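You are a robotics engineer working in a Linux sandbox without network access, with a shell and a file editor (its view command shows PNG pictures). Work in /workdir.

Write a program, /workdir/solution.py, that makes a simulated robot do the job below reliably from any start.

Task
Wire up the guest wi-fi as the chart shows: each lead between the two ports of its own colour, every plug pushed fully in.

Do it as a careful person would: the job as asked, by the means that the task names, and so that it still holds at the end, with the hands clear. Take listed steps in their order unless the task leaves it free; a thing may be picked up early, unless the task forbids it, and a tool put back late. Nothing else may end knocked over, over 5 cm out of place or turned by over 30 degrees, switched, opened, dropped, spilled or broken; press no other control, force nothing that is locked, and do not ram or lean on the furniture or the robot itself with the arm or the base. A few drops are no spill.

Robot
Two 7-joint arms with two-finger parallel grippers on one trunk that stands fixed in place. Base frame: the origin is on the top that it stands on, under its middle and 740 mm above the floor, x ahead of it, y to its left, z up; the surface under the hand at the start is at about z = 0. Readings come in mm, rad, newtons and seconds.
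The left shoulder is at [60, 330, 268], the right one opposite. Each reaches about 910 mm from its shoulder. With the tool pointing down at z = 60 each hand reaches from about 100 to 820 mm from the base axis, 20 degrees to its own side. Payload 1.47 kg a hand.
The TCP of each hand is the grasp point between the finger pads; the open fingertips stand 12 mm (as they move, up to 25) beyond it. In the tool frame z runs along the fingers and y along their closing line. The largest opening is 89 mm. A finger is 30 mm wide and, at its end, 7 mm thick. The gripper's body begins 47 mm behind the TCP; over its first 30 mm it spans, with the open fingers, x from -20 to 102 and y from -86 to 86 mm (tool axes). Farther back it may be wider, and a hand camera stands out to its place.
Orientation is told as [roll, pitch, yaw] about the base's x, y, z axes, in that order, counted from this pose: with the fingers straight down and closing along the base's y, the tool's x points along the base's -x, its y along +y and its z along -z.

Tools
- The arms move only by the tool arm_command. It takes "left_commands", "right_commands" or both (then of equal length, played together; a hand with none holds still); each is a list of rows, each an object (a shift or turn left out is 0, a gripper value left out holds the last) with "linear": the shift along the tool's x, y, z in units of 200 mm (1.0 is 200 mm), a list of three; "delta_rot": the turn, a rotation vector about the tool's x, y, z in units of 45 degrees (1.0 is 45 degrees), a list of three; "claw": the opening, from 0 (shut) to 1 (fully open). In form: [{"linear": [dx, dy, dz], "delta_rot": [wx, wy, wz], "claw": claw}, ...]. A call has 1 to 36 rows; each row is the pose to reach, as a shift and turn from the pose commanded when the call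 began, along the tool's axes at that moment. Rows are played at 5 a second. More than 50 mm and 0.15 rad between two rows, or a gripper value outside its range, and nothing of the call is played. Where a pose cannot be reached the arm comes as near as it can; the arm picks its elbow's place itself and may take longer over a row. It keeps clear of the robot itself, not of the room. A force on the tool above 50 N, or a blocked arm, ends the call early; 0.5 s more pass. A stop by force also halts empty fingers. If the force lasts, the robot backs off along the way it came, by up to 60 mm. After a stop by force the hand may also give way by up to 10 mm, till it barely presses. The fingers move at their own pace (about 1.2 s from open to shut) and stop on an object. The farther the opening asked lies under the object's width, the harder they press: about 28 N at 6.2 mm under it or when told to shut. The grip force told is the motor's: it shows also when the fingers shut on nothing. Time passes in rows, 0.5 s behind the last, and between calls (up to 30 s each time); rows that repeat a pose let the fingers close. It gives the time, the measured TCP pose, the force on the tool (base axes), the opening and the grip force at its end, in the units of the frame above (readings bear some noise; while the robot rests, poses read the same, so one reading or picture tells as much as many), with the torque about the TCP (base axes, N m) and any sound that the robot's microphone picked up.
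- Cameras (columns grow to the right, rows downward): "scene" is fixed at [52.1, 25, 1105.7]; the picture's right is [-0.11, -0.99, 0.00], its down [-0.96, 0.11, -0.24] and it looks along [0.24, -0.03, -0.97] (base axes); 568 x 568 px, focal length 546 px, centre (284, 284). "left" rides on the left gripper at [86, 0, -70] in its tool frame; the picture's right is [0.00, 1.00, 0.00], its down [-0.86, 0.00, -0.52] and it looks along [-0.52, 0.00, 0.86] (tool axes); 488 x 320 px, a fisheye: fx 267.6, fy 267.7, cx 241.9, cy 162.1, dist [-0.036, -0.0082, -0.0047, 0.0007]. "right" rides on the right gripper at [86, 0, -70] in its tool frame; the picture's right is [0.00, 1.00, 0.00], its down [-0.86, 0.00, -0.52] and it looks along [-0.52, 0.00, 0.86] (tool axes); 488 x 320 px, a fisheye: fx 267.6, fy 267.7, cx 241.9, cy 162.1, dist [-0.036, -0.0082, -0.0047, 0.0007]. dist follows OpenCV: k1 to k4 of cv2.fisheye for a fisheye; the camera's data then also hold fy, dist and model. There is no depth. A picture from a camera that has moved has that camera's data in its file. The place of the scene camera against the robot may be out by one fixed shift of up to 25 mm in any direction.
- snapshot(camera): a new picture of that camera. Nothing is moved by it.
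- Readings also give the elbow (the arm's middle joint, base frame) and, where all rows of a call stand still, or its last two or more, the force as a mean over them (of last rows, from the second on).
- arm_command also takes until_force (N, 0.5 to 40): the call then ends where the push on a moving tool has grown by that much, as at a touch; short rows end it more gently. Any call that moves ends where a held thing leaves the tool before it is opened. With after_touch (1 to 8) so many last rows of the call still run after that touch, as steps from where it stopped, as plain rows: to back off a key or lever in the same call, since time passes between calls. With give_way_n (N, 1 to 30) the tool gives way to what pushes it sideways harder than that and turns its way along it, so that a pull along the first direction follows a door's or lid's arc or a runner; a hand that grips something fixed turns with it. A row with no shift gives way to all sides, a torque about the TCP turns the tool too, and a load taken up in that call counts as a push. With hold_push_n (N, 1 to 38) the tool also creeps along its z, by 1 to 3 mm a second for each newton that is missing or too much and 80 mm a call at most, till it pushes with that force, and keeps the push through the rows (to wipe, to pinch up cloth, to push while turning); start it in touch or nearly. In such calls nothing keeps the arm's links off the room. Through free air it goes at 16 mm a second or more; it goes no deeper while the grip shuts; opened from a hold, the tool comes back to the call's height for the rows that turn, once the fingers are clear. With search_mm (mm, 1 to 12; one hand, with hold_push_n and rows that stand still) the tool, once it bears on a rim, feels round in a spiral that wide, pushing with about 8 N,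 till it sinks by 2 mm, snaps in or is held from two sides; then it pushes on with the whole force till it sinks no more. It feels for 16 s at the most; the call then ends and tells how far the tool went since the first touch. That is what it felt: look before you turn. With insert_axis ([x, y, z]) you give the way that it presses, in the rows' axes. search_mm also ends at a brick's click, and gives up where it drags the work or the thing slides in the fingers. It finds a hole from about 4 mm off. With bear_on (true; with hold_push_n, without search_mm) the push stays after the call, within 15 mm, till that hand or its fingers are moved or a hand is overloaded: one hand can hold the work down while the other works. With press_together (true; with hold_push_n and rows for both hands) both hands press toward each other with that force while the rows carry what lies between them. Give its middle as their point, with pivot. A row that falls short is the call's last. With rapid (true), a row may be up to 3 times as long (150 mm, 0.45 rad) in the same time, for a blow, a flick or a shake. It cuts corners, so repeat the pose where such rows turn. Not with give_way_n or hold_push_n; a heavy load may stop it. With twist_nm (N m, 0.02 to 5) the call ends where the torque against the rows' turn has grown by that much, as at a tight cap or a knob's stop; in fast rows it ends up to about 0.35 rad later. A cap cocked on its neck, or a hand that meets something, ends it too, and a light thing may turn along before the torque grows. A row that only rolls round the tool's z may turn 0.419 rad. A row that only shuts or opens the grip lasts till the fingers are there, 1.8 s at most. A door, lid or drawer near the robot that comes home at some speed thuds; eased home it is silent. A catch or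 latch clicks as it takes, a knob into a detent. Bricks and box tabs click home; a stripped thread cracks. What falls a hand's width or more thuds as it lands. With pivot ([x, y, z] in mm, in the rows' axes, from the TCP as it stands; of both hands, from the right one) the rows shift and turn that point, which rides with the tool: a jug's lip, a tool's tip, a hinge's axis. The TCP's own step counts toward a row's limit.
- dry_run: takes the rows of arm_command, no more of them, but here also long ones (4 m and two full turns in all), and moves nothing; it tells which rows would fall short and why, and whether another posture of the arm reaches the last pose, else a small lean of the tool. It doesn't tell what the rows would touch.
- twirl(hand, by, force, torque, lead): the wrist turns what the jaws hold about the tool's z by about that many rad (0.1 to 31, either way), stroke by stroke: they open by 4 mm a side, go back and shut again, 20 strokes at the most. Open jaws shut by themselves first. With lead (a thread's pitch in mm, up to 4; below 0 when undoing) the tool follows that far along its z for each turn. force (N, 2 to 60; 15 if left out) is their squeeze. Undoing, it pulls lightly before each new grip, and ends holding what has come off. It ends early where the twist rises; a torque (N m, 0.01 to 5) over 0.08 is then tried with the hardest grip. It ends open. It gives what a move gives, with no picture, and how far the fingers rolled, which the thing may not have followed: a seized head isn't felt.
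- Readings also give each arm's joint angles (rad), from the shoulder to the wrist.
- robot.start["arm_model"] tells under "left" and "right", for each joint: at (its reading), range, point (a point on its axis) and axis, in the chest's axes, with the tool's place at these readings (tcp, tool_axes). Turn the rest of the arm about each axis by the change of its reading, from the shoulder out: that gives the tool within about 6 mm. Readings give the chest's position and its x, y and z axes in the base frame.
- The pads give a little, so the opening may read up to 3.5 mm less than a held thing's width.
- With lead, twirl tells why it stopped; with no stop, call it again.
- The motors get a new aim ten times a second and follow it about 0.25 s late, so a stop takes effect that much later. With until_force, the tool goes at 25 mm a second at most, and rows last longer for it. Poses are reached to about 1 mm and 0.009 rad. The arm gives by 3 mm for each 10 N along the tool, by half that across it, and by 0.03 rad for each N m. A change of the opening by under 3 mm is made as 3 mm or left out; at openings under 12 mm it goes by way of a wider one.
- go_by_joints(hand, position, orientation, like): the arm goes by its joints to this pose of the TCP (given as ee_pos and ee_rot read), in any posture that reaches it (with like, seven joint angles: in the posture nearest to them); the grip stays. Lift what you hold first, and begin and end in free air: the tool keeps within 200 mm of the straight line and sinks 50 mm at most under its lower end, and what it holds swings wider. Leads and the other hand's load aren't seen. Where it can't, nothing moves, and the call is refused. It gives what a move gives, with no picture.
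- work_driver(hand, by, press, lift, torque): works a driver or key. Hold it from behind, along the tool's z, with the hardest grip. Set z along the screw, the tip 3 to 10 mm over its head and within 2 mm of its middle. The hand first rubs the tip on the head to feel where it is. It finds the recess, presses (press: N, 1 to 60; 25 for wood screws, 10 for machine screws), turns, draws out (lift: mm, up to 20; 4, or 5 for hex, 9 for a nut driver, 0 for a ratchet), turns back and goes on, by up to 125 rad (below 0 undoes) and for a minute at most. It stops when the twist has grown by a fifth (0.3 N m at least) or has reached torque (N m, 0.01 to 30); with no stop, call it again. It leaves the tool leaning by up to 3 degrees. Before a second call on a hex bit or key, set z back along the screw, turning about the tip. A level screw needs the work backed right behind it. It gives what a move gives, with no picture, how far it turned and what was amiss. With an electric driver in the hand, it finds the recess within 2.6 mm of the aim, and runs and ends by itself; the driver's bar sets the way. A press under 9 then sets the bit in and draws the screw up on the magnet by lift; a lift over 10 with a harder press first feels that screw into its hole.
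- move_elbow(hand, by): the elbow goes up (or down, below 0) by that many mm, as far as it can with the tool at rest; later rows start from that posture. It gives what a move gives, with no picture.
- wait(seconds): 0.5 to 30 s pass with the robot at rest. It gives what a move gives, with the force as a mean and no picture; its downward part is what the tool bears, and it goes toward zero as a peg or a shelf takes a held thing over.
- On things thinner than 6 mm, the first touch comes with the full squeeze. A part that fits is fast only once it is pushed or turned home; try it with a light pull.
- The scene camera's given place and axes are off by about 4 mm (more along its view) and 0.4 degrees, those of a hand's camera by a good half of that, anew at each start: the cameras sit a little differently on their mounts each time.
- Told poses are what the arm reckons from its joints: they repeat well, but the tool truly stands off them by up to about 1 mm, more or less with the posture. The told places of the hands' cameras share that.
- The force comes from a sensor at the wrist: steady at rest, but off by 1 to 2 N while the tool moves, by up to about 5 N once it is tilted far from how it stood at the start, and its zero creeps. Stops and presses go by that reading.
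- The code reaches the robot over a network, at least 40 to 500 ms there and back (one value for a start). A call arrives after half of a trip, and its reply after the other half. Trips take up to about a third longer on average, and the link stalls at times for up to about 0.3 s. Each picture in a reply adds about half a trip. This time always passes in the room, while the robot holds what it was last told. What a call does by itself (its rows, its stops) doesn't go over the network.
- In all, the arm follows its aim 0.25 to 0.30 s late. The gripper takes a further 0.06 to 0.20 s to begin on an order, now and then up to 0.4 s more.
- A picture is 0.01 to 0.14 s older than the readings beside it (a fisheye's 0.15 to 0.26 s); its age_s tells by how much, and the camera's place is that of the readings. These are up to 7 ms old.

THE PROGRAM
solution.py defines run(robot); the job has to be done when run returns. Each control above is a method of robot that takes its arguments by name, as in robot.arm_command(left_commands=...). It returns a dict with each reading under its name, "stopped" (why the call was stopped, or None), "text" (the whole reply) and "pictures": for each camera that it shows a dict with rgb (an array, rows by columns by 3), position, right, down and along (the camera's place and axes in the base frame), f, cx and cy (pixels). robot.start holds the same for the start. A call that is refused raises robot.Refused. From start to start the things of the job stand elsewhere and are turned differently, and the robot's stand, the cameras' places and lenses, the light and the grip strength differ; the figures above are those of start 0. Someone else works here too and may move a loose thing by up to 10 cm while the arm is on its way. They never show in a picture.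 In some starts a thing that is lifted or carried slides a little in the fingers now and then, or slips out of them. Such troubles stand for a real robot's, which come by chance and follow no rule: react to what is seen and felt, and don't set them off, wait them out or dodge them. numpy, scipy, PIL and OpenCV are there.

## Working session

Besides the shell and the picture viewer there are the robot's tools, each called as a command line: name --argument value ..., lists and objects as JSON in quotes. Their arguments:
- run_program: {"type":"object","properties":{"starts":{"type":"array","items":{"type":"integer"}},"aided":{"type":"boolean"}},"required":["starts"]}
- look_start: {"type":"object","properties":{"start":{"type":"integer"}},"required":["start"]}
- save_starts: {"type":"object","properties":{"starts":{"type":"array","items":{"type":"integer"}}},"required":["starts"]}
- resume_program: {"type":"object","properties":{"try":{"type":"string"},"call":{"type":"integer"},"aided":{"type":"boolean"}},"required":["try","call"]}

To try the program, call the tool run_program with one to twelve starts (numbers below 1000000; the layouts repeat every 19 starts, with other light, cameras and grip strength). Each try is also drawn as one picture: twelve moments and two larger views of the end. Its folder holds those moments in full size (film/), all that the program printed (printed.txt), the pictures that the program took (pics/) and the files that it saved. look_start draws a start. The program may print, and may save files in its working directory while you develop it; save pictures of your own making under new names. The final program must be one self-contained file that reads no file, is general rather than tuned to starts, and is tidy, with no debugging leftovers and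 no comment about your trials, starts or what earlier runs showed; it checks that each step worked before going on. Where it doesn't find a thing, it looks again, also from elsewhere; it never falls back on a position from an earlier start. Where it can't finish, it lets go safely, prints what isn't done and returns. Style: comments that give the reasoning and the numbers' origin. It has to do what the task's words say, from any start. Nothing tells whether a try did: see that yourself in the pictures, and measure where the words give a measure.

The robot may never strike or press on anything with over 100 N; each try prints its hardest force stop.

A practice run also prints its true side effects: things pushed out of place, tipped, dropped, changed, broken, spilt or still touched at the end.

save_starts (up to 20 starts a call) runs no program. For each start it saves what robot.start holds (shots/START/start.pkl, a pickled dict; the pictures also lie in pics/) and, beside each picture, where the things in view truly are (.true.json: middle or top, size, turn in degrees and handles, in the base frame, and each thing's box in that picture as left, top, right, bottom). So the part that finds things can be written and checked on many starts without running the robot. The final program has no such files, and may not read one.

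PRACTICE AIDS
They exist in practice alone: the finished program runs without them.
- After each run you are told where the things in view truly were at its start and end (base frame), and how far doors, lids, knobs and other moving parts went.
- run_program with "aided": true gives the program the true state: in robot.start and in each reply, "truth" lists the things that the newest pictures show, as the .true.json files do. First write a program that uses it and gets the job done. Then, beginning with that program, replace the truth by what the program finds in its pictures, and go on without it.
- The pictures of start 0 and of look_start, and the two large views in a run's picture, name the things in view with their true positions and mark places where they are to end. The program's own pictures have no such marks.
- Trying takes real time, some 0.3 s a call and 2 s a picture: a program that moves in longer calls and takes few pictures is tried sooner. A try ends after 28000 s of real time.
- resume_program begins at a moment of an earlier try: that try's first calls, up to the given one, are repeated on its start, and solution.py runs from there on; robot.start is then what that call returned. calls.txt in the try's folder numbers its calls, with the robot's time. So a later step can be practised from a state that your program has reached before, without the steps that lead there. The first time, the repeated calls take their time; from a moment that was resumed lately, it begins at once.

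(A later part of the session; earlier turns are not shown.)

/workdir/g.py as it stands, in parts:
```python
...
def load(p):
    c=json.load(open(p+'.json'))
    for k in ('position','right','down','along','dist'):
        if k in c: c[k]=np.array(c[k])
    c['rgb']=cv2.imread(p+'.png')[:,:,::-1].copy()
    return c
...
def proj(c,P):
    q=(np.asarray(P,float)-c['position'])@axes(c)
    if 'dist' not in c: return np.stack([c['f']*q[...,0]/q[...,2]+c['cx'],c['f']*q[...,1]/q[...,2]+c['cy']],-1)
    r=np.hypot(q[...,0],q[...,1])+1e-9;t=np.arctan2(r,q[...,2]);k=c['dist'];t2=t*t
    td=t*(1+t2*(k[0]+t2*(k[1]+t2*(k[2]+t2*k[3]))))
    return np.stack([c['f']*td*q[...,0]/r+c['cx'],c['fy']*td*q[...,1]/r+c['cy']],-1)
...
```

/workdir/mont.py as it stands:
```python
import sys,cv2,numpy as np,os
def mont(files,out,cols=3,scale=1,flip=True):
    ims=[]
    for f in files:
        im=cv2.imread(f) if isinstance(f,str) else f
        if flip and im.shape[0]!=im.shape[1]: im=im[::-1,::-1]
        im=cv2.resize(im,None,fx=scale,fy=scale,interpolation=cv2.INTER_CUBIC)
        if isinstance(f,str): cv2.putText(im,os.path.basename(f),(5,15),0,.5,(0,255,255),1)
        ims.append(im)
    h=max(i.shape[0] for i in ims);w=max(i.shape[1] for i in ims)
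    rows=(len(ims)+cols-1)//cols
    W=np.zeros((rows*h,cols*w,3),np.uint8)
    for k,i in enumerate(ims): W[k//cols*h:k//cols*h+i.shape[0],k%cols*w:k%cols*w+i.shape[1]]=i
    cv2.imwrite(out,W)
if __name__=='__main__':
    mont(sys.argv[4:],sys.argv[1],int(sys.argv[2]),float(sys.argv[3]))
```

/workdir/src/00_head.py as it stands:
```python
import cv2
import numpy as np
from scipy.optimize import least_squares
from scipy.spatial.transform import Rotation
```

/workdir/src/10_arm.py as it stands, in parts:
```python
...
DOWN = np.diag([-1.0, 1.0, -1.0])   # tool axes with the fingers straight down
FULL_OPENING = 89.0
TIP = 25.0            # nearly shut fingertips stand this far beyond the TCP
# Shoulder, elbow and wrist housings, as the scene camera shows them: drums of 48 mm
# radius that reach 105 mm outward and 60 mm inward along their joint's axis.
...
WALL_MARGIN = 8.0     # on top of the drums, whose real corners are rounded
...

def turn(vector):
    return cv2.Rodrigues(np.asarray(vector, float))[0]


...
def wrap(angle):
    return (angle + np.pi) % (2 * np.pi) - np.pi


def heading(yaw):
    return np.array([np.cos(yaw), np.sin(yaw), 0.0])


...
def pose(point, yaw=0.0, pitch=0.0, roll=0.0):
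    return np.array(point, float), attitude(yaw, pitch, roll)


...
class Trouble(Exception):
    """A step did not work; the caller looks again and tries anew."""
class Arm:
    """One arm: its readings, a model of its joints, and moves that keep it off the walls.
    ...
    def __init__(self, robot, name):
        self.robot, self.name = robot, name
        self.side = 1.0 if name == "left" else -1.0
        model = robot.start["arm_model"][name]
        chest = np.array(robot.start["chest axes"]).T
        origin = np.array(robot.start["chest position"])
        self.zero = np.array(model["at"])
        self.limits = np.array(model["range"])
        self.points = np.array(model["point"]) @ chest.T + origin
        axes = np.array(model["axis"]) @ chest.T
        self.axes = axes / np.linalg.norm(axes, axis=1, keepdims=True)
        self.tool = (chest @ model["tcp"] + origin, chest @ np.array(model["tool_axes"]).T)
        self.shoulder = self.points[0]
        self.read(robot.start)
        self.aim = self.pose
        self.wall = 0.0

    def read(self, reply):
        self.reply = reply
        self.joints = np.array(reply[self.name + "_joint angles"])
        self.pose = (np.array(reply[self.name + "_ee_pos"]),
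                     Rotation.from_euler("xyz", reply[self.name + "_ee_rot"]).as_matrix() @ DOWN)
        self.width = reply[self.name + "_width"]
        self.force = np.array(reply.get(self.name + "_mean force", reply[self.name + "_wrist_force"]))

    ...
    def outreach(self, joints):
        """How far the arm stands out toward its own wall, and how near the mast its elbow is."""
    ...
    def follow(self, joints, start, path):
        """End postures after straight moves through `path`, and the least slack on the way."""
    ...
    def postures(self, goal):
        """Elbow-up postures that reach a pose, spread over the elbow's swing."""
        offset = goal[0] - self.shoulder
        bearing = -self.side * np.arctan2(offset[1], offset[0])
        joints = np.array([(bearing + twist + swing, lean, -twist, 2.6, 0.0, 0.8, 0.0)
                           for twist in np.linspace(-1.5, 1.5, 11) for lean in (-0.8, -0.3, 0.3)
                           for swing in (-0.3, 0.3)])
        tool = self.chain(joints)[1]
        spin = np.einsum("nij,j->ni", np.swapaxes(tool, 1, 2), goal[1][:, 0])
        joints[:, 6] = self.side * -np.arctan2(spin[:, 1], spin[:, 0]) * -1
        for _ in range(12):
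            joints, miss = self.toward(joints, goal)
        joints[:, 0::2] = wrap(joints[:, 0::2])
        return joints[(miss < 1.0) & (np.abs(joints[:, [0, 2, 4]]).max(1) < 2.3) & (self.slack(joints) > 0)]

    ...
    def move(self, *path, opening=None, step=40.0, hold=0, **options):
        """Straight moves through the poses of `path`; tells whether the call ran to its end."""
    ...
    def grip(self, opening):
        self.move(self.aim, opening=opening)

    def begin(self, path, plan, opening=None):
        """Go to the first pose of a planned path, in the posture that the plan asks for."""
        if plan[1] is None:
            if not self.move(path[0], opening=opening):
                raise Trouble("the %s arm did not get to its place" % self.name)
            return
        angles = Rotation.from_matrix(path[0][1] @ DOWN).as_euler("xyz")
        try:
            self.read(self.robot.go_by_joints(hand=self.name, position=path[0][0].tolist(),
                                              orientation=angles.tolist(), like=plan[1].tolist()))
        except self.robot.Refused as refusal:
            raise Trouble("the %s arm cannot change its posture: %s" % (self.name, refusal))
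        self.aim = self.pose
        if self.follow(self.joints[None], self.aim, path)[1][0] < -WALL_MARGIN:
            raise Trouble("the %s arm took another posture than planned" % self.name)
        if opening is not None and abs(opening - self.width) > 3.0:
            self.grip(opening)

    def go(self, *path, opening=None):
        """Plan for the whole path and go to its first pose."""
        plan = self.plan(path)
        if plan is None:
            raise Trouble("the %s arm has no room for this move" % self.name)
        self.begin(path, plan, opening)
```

View /workdir/view/a.png

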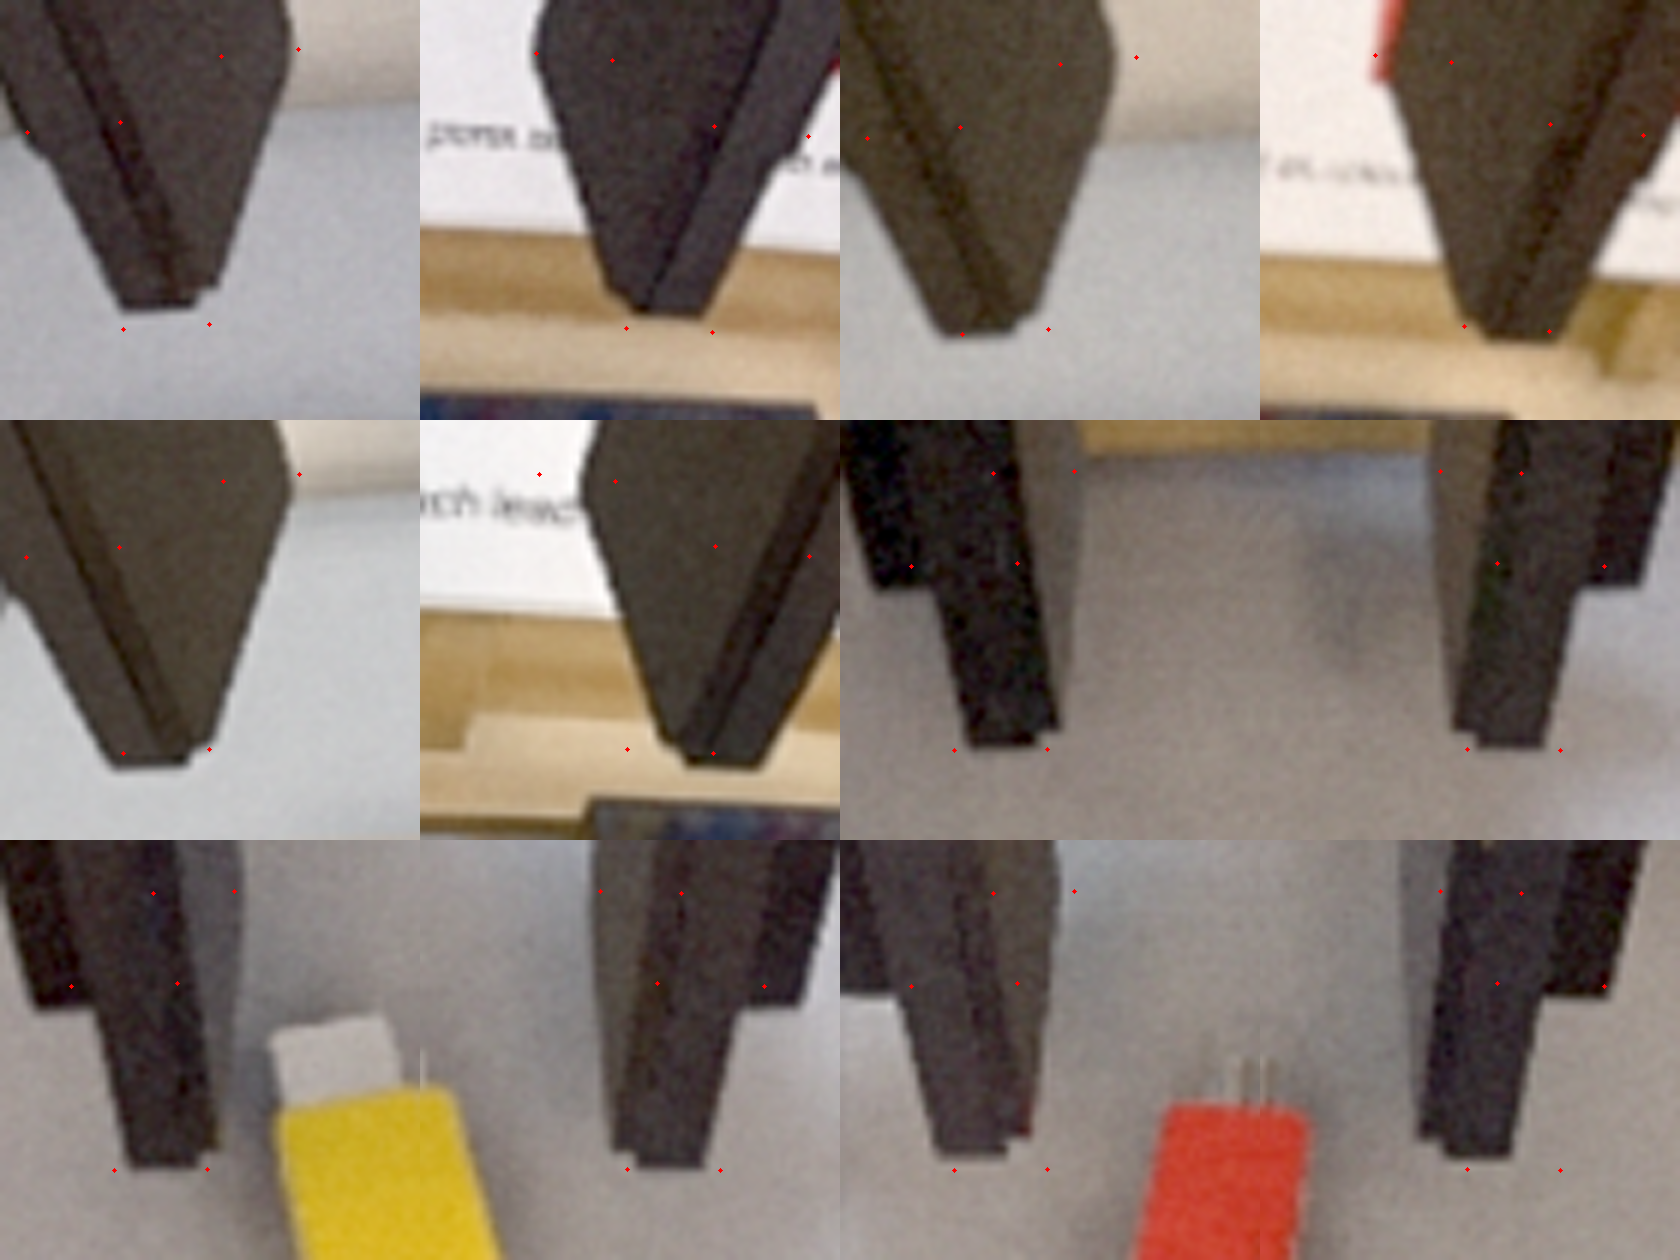

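```bash
cd /workdir; cat > t_col.py <<'E'
import cv2,json,numpy as np,g
from collections import defaultdict
S=defaultdict(list)
for s in range(19):
  for h in ('left','right'):
    f=f'shots/{s}/pics/000_{h}';c=g.load(f);im=c['rgb'].astype(np.float32)
    v=im.max(2);sat=1-im.min(2)/(v+1)
    m=(sat<.3)&(v>80)
    gr=np.median(im[:110][m[:110]],0)
    S['table'].append(gr)
    im=im*gr.mean()/gr
    hsv=cv2.cvtColor(im/255,cv2.COLOR_RGB2HSV)
    for t in json.load(open(f+'.true.json'))['things']:
        if 'plug' in t['name']:
            a=np.radians(t['yaw']+90);P=np.array(t['centre'])+[-5*np.cos(a),-5*np.sin(a),4]
            u,w=g.proj(c,P).round().astype(int)
            if 40<u<448 and 5<w<300:
                pt=hsv[w-2:w+3,u-2:u+3].reshape(-1,3)
                k=np.argmax(pt[:,2] if 'white' in t['name'] else pt[:,1]*pt[:,2]);x=pt[k].copy();x[2]*=255/gr.mean()
                if x[0]>300:x[0]-=360
                S[t['name']].append(x)
    for y in (-100,0,100):
        u,w=g.proj(c,[414,y,15]).round().astype(int)
        if 40<u<448: x=hsv[w,u].copy();x[2]*=255/gr.mean();S['wood'].append(x)
np.set_printoptions(suppress=True,precision=2)
for k,v in S.items(): print(k,len(v),*np.percentile(v,[0,5,50,95,100],axis=0))
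E
python3 t_col.py; python3 mont.py view/a.png 4 .85 shots/{1,2,3,4,5,6,7,8,9,10,11,12,13,14,15,16}/pics/000_right.png
```

```text
table 38 [121. 120. 120.] [124.7 125.  121. ] [141.5 140.  142. ] [167.45 165.3  162.9 ] [170. 167. 171.]
green plug 33 [142.21   0.61   0.82] [144.56   0.64   0.88] [147.24   0.85   1.05] [150.09   0.91   1.24] [152.08   0.93   1.25]
yellow plug 44 [43.96  0.49  1.4 ] [44.29  0.59  1.44] [46.86  0.71  1.57] [50.01  0.88  1.75] [51.49  0.92  1.91]
blue plug 60 [212.73   0.61   1.28] [213.8    0.68   1.36] [216.04   0.8    1.51] [218.39   0.88   1.63] [219.12   0.89   1.82]
red plug 50 [-2.4   0.54  1.21] [-1.78  0.6   1.31] [1.05 0.74 1.5 ] [3.76 0.83 1.68] [4.65 0.87 1.76]
wood 102 [0.   0.01 0.69] [23.55  0.02  0.75] [33.23  0.39  0.92] [236.83   0.51   1.13] [345.61   0.6    1.6 ]
white plug 26 [17.08  0.01  1.31] [23.15  0.01  1.33] [52.12  0.03  1.52] [213.75   0.13   1.86] [224.03   0.17   1.88]
```

View /workdir/view/a.png

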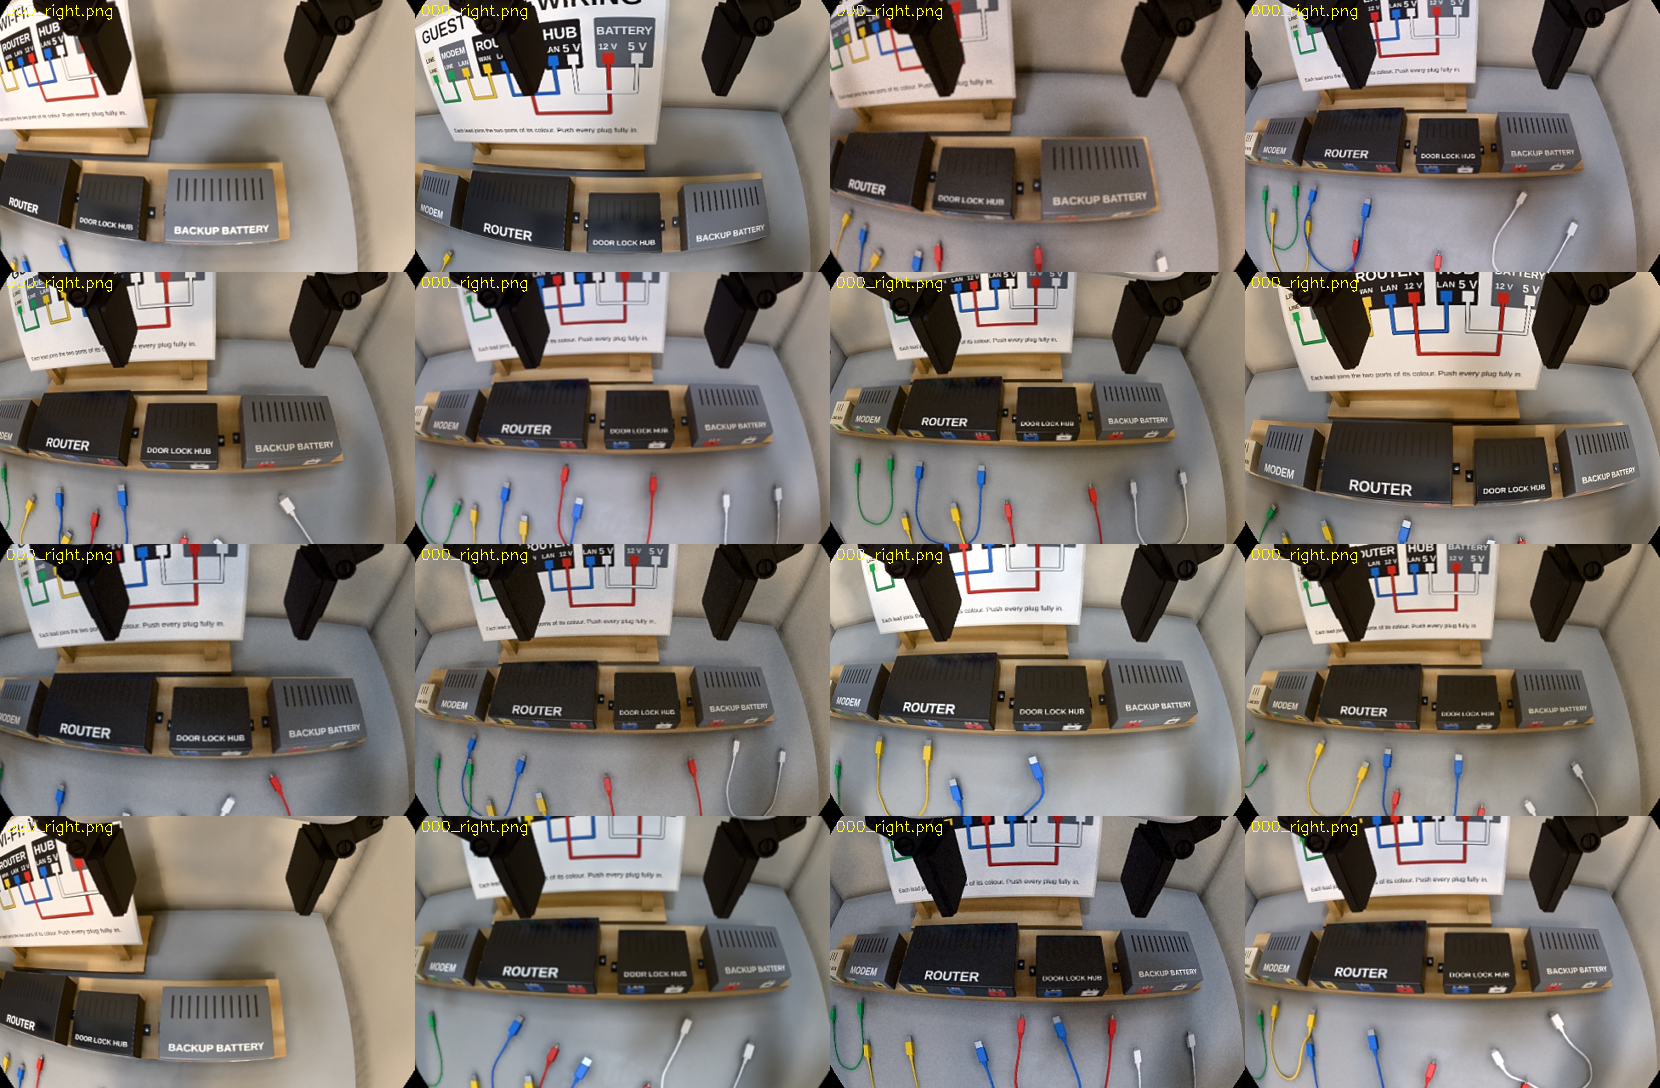

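```bash
cd /workdir; cat > src/20_see.py <<'E'

# ----------------------------------------------------------------------------- pictures

# Hue of each lead in degrees, and how far a pixel may be off it. Yellow is kept narrow
# because the wooden board lies at about 33 degrees.
HUES = {"green": (147, 22), "yellow": (50, 11), "blue": (216, 18), "red": (1, 14)}
COLOURS = (*HUES, "white")
UP = np.array([0.0, 0.0, 1.0])


def ramp(value, low, high):
    return np.clip((value - low) / (high - low), 0.0, 1.0).astype(np.float32)


def grid(centre, first, second, half_first, half_second, step):
    """Points of a flat patch: columns run along `first`, rows along `second`."""
    a, b = (np.arange(-round(half / step), round(half / step) + 1) * step
            for half in (half_first, half_second))
    return centre + a[None, :, None] * first + b[:, None, None] * second


def best_match(image, template):
    """Best normalised correlation, and its offset from the image's middle in pixels."""
    scores = cv2.matchTemplate(image, template, cv2.TM_CCOEFF_NORMED)
    _, score, _, (column, row) = cv2.minMaxLoc(scores)
    if not (0 < column < scores.shape[1] - 1 and 0 < row < scores.shape[0] - 1):
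        return 0.0, np.zeros(2)
    vertex = [(a - c) / min(2 * (a - 2 * b + c), -1e-9) for a, b, c in
              (scores[row, column - 1:column + 2], scores[row - 1:row + 2, column])]
    return score, np.array([column, row]) + vertex - (np.array(scores.shape[::-1]) - 1) / 2


class View:
    """One picture of a hand camera, with the geometry to measure in it."""

    def __init__(self, picture, arm):
        self.picture, self.arm = picture, arm
        self.tool, self.opening = arm.pose, arm.width
        left, _, right = np.linalg.svd(np.stack([picture[k] for k in ("right", "down", "along")], 1))
        self.told_axes = left @ right
        rgb = picture["rgb"].astype(np.float32)
        # The grey table fills the rows farthest from the fingers: it sets white and exposure.
        near = rgb[:120, 60:-60].reshape(-1, 3)
        plain = near[np.ptp(near, axis=1) <= np.maximum(0.3 * near.max(1), np.ptp(near, axis=1).min())]
        self.rgb = rgb / np.maximum(np.percentile(plain, 60, axis=0), 20.0).astype(np.float32)
        hue, saturation, self.value = cv2.split(cv2.cvtColor(self.rgb, cv2.COLOR_RGB2HSV))
        vivid = ramp(saturation, 0.2, 0.65) * ramp(self.value, 0.15, 0.4)
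        self.maps = {colour: vivid * ramp(np.abs((hue - middle + 180) % 360 - 180), spread + 2, spread - 3)
                     for colour, (middle, spread) in HUES.items()}
        self.maps["white"] = self.rgb.min(2)

    def place(self, mount=None):
        """Camera position and axes, corrected by how the camera sits on its mount."""
        mount = self.arm.mount if mount is None else mount
        return self.picture["position"] + self.told_axes @ mount[:3], self.told_axes @ turn(mount[3:])

    def project(self, points, mount=None):
        origin, axes = self.place(mount)
        local, lens = (np.asarray(points) - origin) @ axes, self.picture
        radius = np.hypot(local[..., 0], local[..., 1]) + 1e-9
        angle = np.minimum(np.arctan2(radius, local[..., 2]), 1.3)
        scale = angle * np.polyval([*lens["dist"][::-1], 1.0], angle ** 2) / radius
        return local[..., :2] * scale[..., None] * (lens["f"], lens["fy"]) + (lens["cx"], lens["cy"])

    def sample(self, image, points):
        pixels = self.project(points).astype(np.float32)
        return cv2.remap(image, pixels, None, cv2.INTER_LINEAR, borderMode=cv2.BORDER_CONSTANT)

    def shows(self, points):
        """Which points are in the picture and not behind the fingers."""
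        u, v = np.moveaxis(self.project(points), -1, 0)
        rows, columns = self.value.shape
        edge_u, edge_v = np.minimum(u, columns - 1 - u), np.minimum(v, rows - 1 - v)
        inside = (edge_u > 1) & (edge_v > 1) & (edge_u + 0.7 * edge_v > 32)   # corners are black
        tip = self.project(self.fingertips())
        gap = self.project(self.fingertips(-15.0, -8.0))[:, 0]
        below = v > tip[:, 1].min() - 3
        return inside & (~below | ((u > gap.min()) & (u < gap.max()) & (v < rows - 45)))

    def fingertips(self, along=15.0, across=0.0, up=0.0):
        """The outer corners of the fingers' ends, or points offset from them."""
        local = np.array([(along, side * (self.opening / 2 + FINGER + across), reach(self.opening) - up)
                          for side in (-1, 1)])
        return self.tool[0] + local @ self.tool[1].T

    def finger_marks(self):
        """Where the fingertips' corners are in the picture, as (point, pixel) pairs."""
        corners = np.array([self.fingertips(along, across, up) for along in (15.0, -15.0)
                            for across in (0.0, -FINGER) for up in (0.0, 15.0)])
        shade, marks = np.minimum(self.value, 0.6), []
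        for finger in np.swapaxes(corners, 0, 1):
            outline = self.project(finger)
            u, v = np.round(outline[0]).astype(int)
            half, room, fine = 9, 14, 8
            drawn = np.full(((2 * half + 1) * fine,) * 2, 255, np.uint8)
            hull = cv2.convexHull(np.round((outline - (u - half, v - half) + 0.5) * fine - 0.5).astype(np.int32))
            cv2.fillConvexPoly(drawn, hull, 0)
            template = cv2.resize(cv2.GaussianBlur(drawn.astype(np.float32), (0, 0), 0.7 * fine),
                                  None, fx=1 / fine, fy=1 / fine, interpolation=cv2.INTER_AREA)
            score, offset = best_match(cv2.getRectSubPix(shade, (2 * (half + room) + 1,) * 2,
                                                         (float(u), float(v))), template)
            if score > 0.93:
                marks.append((finger[0], outline[0] + offset))
        return marks
E
cat > src/30_ports.py <<'E'

# ----------------------------------------------------------------------------- ports

PORT_HEIGHT = 50.0            # rough, for the first search; the survey then measures it
PLATE = (27.5, 22.0)          # the coloured plate round each port, width by height
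HOLES = {"network": (13.0, 9.3), "barrel": (6.7, 6.7), "usb-a": (13.5, 6.0), "usb-c": (10.0, 4.0)}
KINDS = {"green": ["network"], "yellow": ["network"], "blue": ["network"], "red": ["barrel"],
         "white": ["usb-a", "usb-c"]}


def plate_template(kind, half_width, half_height, step):
    """A bright plate with its dark hole, on a dark ground."""
    y, z, _ = np.abs(np.moveaxis(grid(np.zeros(3), *np.eye(3)[:2], half_width, half_height, step), -1, 0))
    width, height = HOLES[kind]
    past_hole = np.hypot(y, z) - width / 2 if kind == "barrel" else np.maximum(y - width / 2, z - height / 2)
    within = np.minimum(PLATE[0] / 2 - y, PLATE[1] / 2 - z)
    return ramp(np.minimum(past_hole, within), -0.9, 0.9)


class Port:
    def __init__(self, colour, kind, point):
        self.colour, self.kind, self.point = colour, kind, point
        self.sightings = []     # (view, pixel of the hole's middle)
        self.filled = False

    def __str__(self):
        return "%s %s port at y = %.0f" % (self.colour, self.kind, self.point[1])


def scan_for_plates(view, colour, depths, yaw):
    """Likely plates of one colour as (score, point), in upright planes at these distances."""
    step, ahead, across = 1.5, heading(yaw), heading(yaw + np.pi / 2)
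    template = plate_template(KINDS[colour][0], 18.0, 12.0, step)
    ring = template / template.sum()
    image = view.maps[colour] * (1.0 if colour == "white" else view.value)
    scores, middles = [], []
    for depth in depths:
        points = grid(depth * ahead + PORT_HEIGHT * UP, across, UP, 700.0, 12.0, step)
        strip = view.sample(image, points)
        middle = points[len(points) // 2, template.shape[1] // 2:-(template.shape[1] // 2)]
        vivid = cv2.matchTemplate(strip, ring, cv2.TM_CCORR)[0] > 0.25
        scores.append(cv2.matchTemplate(strip, template, cv2.TM_CCOEFF_NORMED)[0] * vivid * view.shows(middle))
        middles.append(middle)
    scores, middles = np.concatenate(scores), np.concatenate(middles)
    return strongest([(scores[k], middles[k]) for k in np.flatnonzero(scores > 0.55)], 30.0)


def strongest(candidates, apart):
    """Candidates (score, point, ...) by falling score, without those near a better one."""
    kept = []
    for candidate in sorted(candidates, key=lambda c: -c[0]):
        if all(np.linalg.norm(candidate[1] - other[1]) > apart for other in kept):
            kept.append(candidate)
    return kept


def face_line(points):
    """Distance and yaw of the upright plane that most of these points lie in."""
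    points = np.array(points)
    slopes = [(a[0] - b[0]) / (a[1] - b[1]) for a in points for b in points if a[1] - b[1] > 60.0]
    yaw = -np.arctan(np.median(slopes)) if slopes else 0.0
    return np.median(points @ heading(yaw)), yaw


def find_ports(views):
    """Up to two ports of each colour, roughly placed."""
    coloured = [plate for colour in HUES for plate in strongest(
        [plate for view in views for plate in scan_for_plates(view, colour, np.arange(330, 560, 3.0), 0.0)],
        30.0)[:2]]
    if len(coloured) < 3:
        return []
    # All boxes face the robot in one row; looking only there leaves out chart and lettering.
    depth, yaw = face_line([point for _, point in coloured])
    return [Port(colour, KINDS[colour][0], point) for colour in COLOURS for _, point in strongest(
        [plate for view in views for plate in scan_for_plates(view, colour, depth + np.arange(-8, 9, 2.0), yaw)],
        30.0)[:2]]


def sight_hole(view, port, yaw, kind, room=7.0, half_width=12.0, half_height=9.5):
    """Match the inside of a port's plate: (score, point of the hole's middle on the face)."""
    step, across = 0.25, heading(yaw + np.pi / 2)
    patch = view.sample(view.value, grid(port.point, across, UP, half_width + room, half_height + room, step))
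    score, offset = best_match(patch, plate_template(kind, half_width, half_height, step))
    return score, port.point + step * (offset[0] * across + offset[1] * UP)


def measure_ports(ports, views, arms):
    """Fit the ports' places and the cameras' seats on their mounts to all sightings at once.

    The fingertips, whose place on the tool is known, tie each camera to its hand.
    """
    _, yaw = face_line([port.point for port in ports])
    for port in ports:
        near = [view for view in views
                if view.shows(grid(port.point, heading(yaw + np.pi / 2), UP, 14.0, 14.0, 14.0)).all()
                and np.linalg.norm(port.point - view.place()[0]) < 330.0]
        matches = {kind: [sight_hole(view, port, yaw, kind) for view in near] for kind in KINDS[port.colour]}
        port.kind = max(matches, key=lambda kind: sum(score for score, _ in matches[kind]))
        port.sightings = [(view, view.project(point))
                          for view, (score, point) in zip(near, matches[port.kind]) if score > 0.7]
    marks = [(view, *mark) for view in views for mark in view.finger_marks()]
    rough = np.array([port.point for port in ports])

    def misfit(unknown):
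        mounts = dict(zip(arms, unknown[:12].reshape(2, 6)))
        points = unknown[12:].reshape(-1, 3)
        # Each term is scaled by its likely error: 0.4 mm for a told pose, 0.4 px for a
        # fingertip, 1.5 mm and 0.003 rad for a mount, 15 mm for the rough places.
        terms = [(view.project(point, mounts[view.arm]) - pixel) / view.picture["f"]
                 * np.linalg.norm(point - view.picture["position"]) / 0.4
                 for port, point in zip(ports, points) for view, pixel in port.sightings]
        terms += [(view.project(point, mounts[view.arm]) - pixel) / 0.4 for view, point, pixel in marks]
        terms += [mount / np.repeat([1.5, 0.003], 3) for mount in mounts.values()]
        return np.concatenate([*terms, (points - rough).ravel() / 15.0])

    start = np.concatenate([*(arm.mount for arm in arms), rough.ravel()])
    fit = least_squares(misfit, start, loss="soft_l1", x_scale="jac", max_nfev=15).x
    for arm, mount in zip(arms, fit[:12].reshape(2, 6)):
        arm.mount = mount
    for port, point in zip(ports, fit[12:].reshape(-1, 3)):
        port.point = point
E
python3 - <<'E'
s=open('/workdir/src/10_arm.py').read()
s=s.replace('''TIP = 25.0            # nearly shut fingertips stand this far beyond the TCP
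''','''FINGER = 6.5          # thickness of a fingertip with its pad
''')
s=s.replace('''def turn(vector):''','''def reach(opening):
    """How far the fingertips stand beyond the TCP: they swing on links of about 55 mm."""
    return 25.0 - 13.0 * (max(opening - 5.0, 0.0) / 84.0) ** 2


def turn(vector):''',1)
s=s.replace("joints[:, 6] = self.side * -np.arctan2(spin[:, 1], spin[:, 0]) * -1","joints[:, 6] = self.side * np.arctan2(spin[:, 1], spin[:, 0])")
s=s.replace('''        self.wall = 0.0
''','''        self.wall = 0.0
        self.mount = np.zeros(6)    # the camera's shift and turn on its mount, in its own axes
''')
open('/workdir/src/10_arm.py','w').write(s)
E
cat > dev.py <<'E'
"""build solution.py: python3 dev.py main_part [debug]"""
import sys,glob
def source(parts): return ''.join(open(p).read() for p in parts)
LIB=['src/00_head.py','src/10_arm.py','src/20_see.py','src/30_ports.py']
def lib():
    import types
    m=types.ModuleType('sol');exec(compile(source([p for p in sorted(glob.glob('/workdir/src/[0-9]*.py'))]),'sol','exec'),m.__dict__);return m
if __name__=='__main__':
    open('solution.py','w').write(source(sorted(glob.glob('src/[0-9]*.py'))+sys.argv[1:]))
E
cat > t_see.py <<'E'
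import dev,pickle,numpy as np,types
S=dev.lib()
np.set_printoptions(precision=2,suppress=True,linewidth=150)
D=[]
for s in range(19):
    st=pickle.load(open(f'shots/{s}/start.pkl','rb'));r=types.SimpleNamespace(start=st)
    for h in('left','right'):
        a=S.Arm(r,h);v=S.View(st['pictures'][h],a)
        m=v.finger_marks()
        d=[px-v.project(p) for p,px in m]
        print(s,h,a.width,*d)
        if len(d)==2:D.append(np.ravel(d))
print(np.mean(D,0),np.std(D,0),len(D))
E
python3 t_see.py
```

```text
0 left 88.7 [0.75 2.6 ] [1.09 2.92]
0 right 88.7 [2.91 2.92] [4.95 4.22]
1 left 88.7 [-2.29 -1.83] [ 4.87 -0.23]
1 right 88.7 [1.74 3.28] [1.79 4.31]
2 left 88.8 [ 2.96 -2.5 ]
2 right 88.8 [-2.06  2.31] [1.19 2.63]
3 left 88.8 [-0.75  1.38] [-3.2  -0.02]
3 right 88.8 [-9.94  1.06] [-1.75  2.13]
4 left 88.8 [ 0.01 -2.69] [ 5.1 -1.8]
4 right 88.8 [-5.63 10.87] [ 2.09 10.92]
5 left 88.8 [6.89 3.82] [-2.21  2.96]
5 right 88.8 [-5.57  2.25] [-4.78  2.04]
6 left 88.9 [-4.63  2.04] [8.05 1.24]
6 right 88.9 [-5.79  0.99] [-1.71 -0.1 ]
7 left 88.8 [0.85 3.79] [2.56 3.08]
7 right 88.8 [ 3.95 -5.02]
8 left 88.9 [-2.08 -1.81]
8 right 88.9 [-5.15  1.57] [12.1   0.47]
9 left 88.9 [-2.88 -4.53] [-4.93 -3.17]
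9 right 88.9 [1.67 2.52] [5.12 2.14]
10 left 88.8 [1.13 2.39] [-3.03  2.52]
10 right 88.8 [-5.99  1.62] [4.94 0.98]
11 left 88.8 [ 3.65 -2.94]
11 right 88.8 [-10.47   1.81] [3.56 2.44]
12 left 88.8 [-9.17  1.65] [3.46 0.67]
12 right 88.8 [-1.1   0.14] [5.1  0.44]
13 left 88.8 [-2.42  3.69] [-1.03  3.81]
13 right 88.8 [-1.06 -1.85] [-5.13 -2.12]
14 left 88.8 [ 1.02 -0.69] [ 3.77 -0.32]
14 right 88.8 [-6.87 -6.64]
15 left 89.0 [-4.36 -2.82] [-5.63 -2.94]
15 right 89.0 [-7.3 -3.5] [-4.06 -1.96]
16 left 88.8 [-2.06 -0.26]
16 right 88.8 [-0.59  1.28] [3.11 1.57]
17 left 88.9 [ 1.01 -3.06] [-4.3  -2.81]
17 right 88.9 [ 2.28 -1.3 ]
18 left 88.8 [-4.84  0.7 ] [ 3.79 -0.03]
18 right 88.8 [ 0.86 -2.06]
[-2.47  1.12  1.16  1.2 ] [4.   2.93 4.37 2.77] 30
```

```bash
cd /workdir; python3 - <<'E'
s=open('src/20_see.py').read()
s=s.replace("half, room, fine = 9, 14, 8","half, room, fine = 9, 18, 8")
open('src/20_see.py','w').write(s)
s=open('src/30_ports.py').read()
s=s.replace("mount / np.repeat([1.5, 0.003], 3)","mount / (1.5, 1.5, 3.0, 0.003, 0.003, 0.003)").replace("1.5 mm and 0.003 rad for a mount","1.5 to 3 mm and 0.003 rad for a mount")
open('src/30_ports.py','w').write(s)
s=open('src/10_arm.py').read()
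i=s.index("    def begin(self");
s=s[:i]+'''    def begin(self, path, plan, opening=None):
        """Go to the first pose of a planned path, in the posture that the plan asks for."""
        if plan[1] is not None:
            angles = Rotation.from_matrix(path[0][1] @ DOWN).as_euler("xyz")
            try:
                self.read(self.robot.go_by_joints(hand=self.name, position=path[0][0].tolist(),
                                                  orientation=angles.tolist(), like=plan[1].tolist()))
            except self.robot.Refused as refusal:
                raise Trouble("the %s arm cannot change its posture: %s" % (self.name, refusal))
            self.aim = self.pose
            if self.follow(self.joints[None], self.aim, path)[1][0] < -WALL_MARGIN:
                raise Trouble("the %s arm took another posture than planned" % self.name)
        # The last row is repeated so that the arm is at rest for a picture.
        if not self.move(path[0], opening=opening, hold=1):
            raise Trouble("the %s arm did not get to its place" % self.name)
        if opening is not None and abs(opening - self.width) > 4.0:
            self.grip(opening)

    def go(self, *path, opening=None):
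        """Plan for the whole path and go to its first pose."""
        plan = self.plan(path)
        if plan is None:
            raise Trouble("the %s arm has no room for this move" % self.name)
        self.begin(path, plan, opening)

    def look(self):
        return View(self.robot.snapshot(camera=self.name)["pictures"][self.name], self)
'''
open('src/10_arm.py','w').write(s)
E
cat > src/x_survey.py <<'E'

import pickle,time
class Spy:
    def __init__(s,r): s.r=r;s.start=r.start;s.Refused=r.Refused;s.log=[('start',{},r.start)]
    def __getattr__(s,n):
        def f(**k):
            o=getattr(s.r,n)(**k);s.log.append((n,k,o))
            extra=[l for l in o['text'].split('\n') if not l.startswith(('left','right','chest','time'))]
            if n!='snapshot' and (n!='arm_command' or o['stopped'] or len(extra)>1): print('  #',len(s.log)-1,n,o.get('time_s'),extra,k.get('like') and np.round(k['like'],2), k.get('like') and o[k['hand']+'_joint angles'])
            return o
        return f
def run(robot):
    np.set_printoptions(precision=2,suppress=True,linewidth=150)
    robot=Spy(robot)
    try: main(robot)
    finally: pickle.dump(robot.log,open('log.pkl','wb'))
def main(robot):
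    arms=[Arm(robot,'left'),Arm(robot,'right')]
    for a in arms: a.wall=max(490.,a.outreach(a.joints[None])[0][0]+10)
    views=[]
    for a in sorted(arms,key=lambda a:a.side*a.pose[0][1]):
        a.go(pose((330,a.side*170,190),0,-.3));views.append(a.look())
    ports=find_ports(views)
    print([(p.colour,p.point) for p in ports])
    ys=[p.point[1] for p in ports];mid=(max(ys)+min(ys))/2
    depth,yaw=face_line([p.point for p in ports]);print(mid,depth,yaw)
    for a in arms: a.wall=600+a.side*mid
    def go(a,p,**k):
        try: a.go(p,**k);return True
        except Trouble as e: print('TROUBLE',e,p[0]);return False
    for a in arms: go(a,pose((320,a.side*330,190)))
    for a in arms:
        outer=max(a.side*y for y in ys)-40
        for share,pitch,sw,back in ((0,-.45,0,45),(.33,-.1,.3,20),(.67,-.45,-.2,45),(1,-.2,0,25)):
            if go(a,pose((depth-back,a.side*(50+share*(outer-50)),115),a.side*sw,pitch)): views.append(a.look())
        if go(a,pose((depth-100,a.side*250,95))): views.append(a.look())
        go(a,pose((320,a.side*330,190)))
    measure_ports(ports,views,arms)
    for p in ports: print(p,p.point,len(p.sightings))
    for a in arms: print(a.mount[:3],a.mount[3:]*1000)
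    for a in arms:
        T={}
        for y in (a.side*(a.wall-230),a.side*100):
            if go(a,pose((320,y,200),0,.25),opening=29):
                r=robot.snapshot(camera=a.name)
                for t in r['truth']:
                    if 'plug' in t['name'] and t['centre'][1]*a.side>0: T[tuple(t['centre'])]=t
        for t in sorted(T.values(),key=lambda t:t['centre'][1]*a.side):
            y=np.radians(t['yaw']+90);c=np.array(t['centre'])-14*heading(y);c[2]=95
            if go(a,pose(c,wrap(y)),opening=29): a.look()
        go(a,pose((320,a.side*330,190)))
E
python3 dev.py src/x_survey.py
```

```text
(no output)
```

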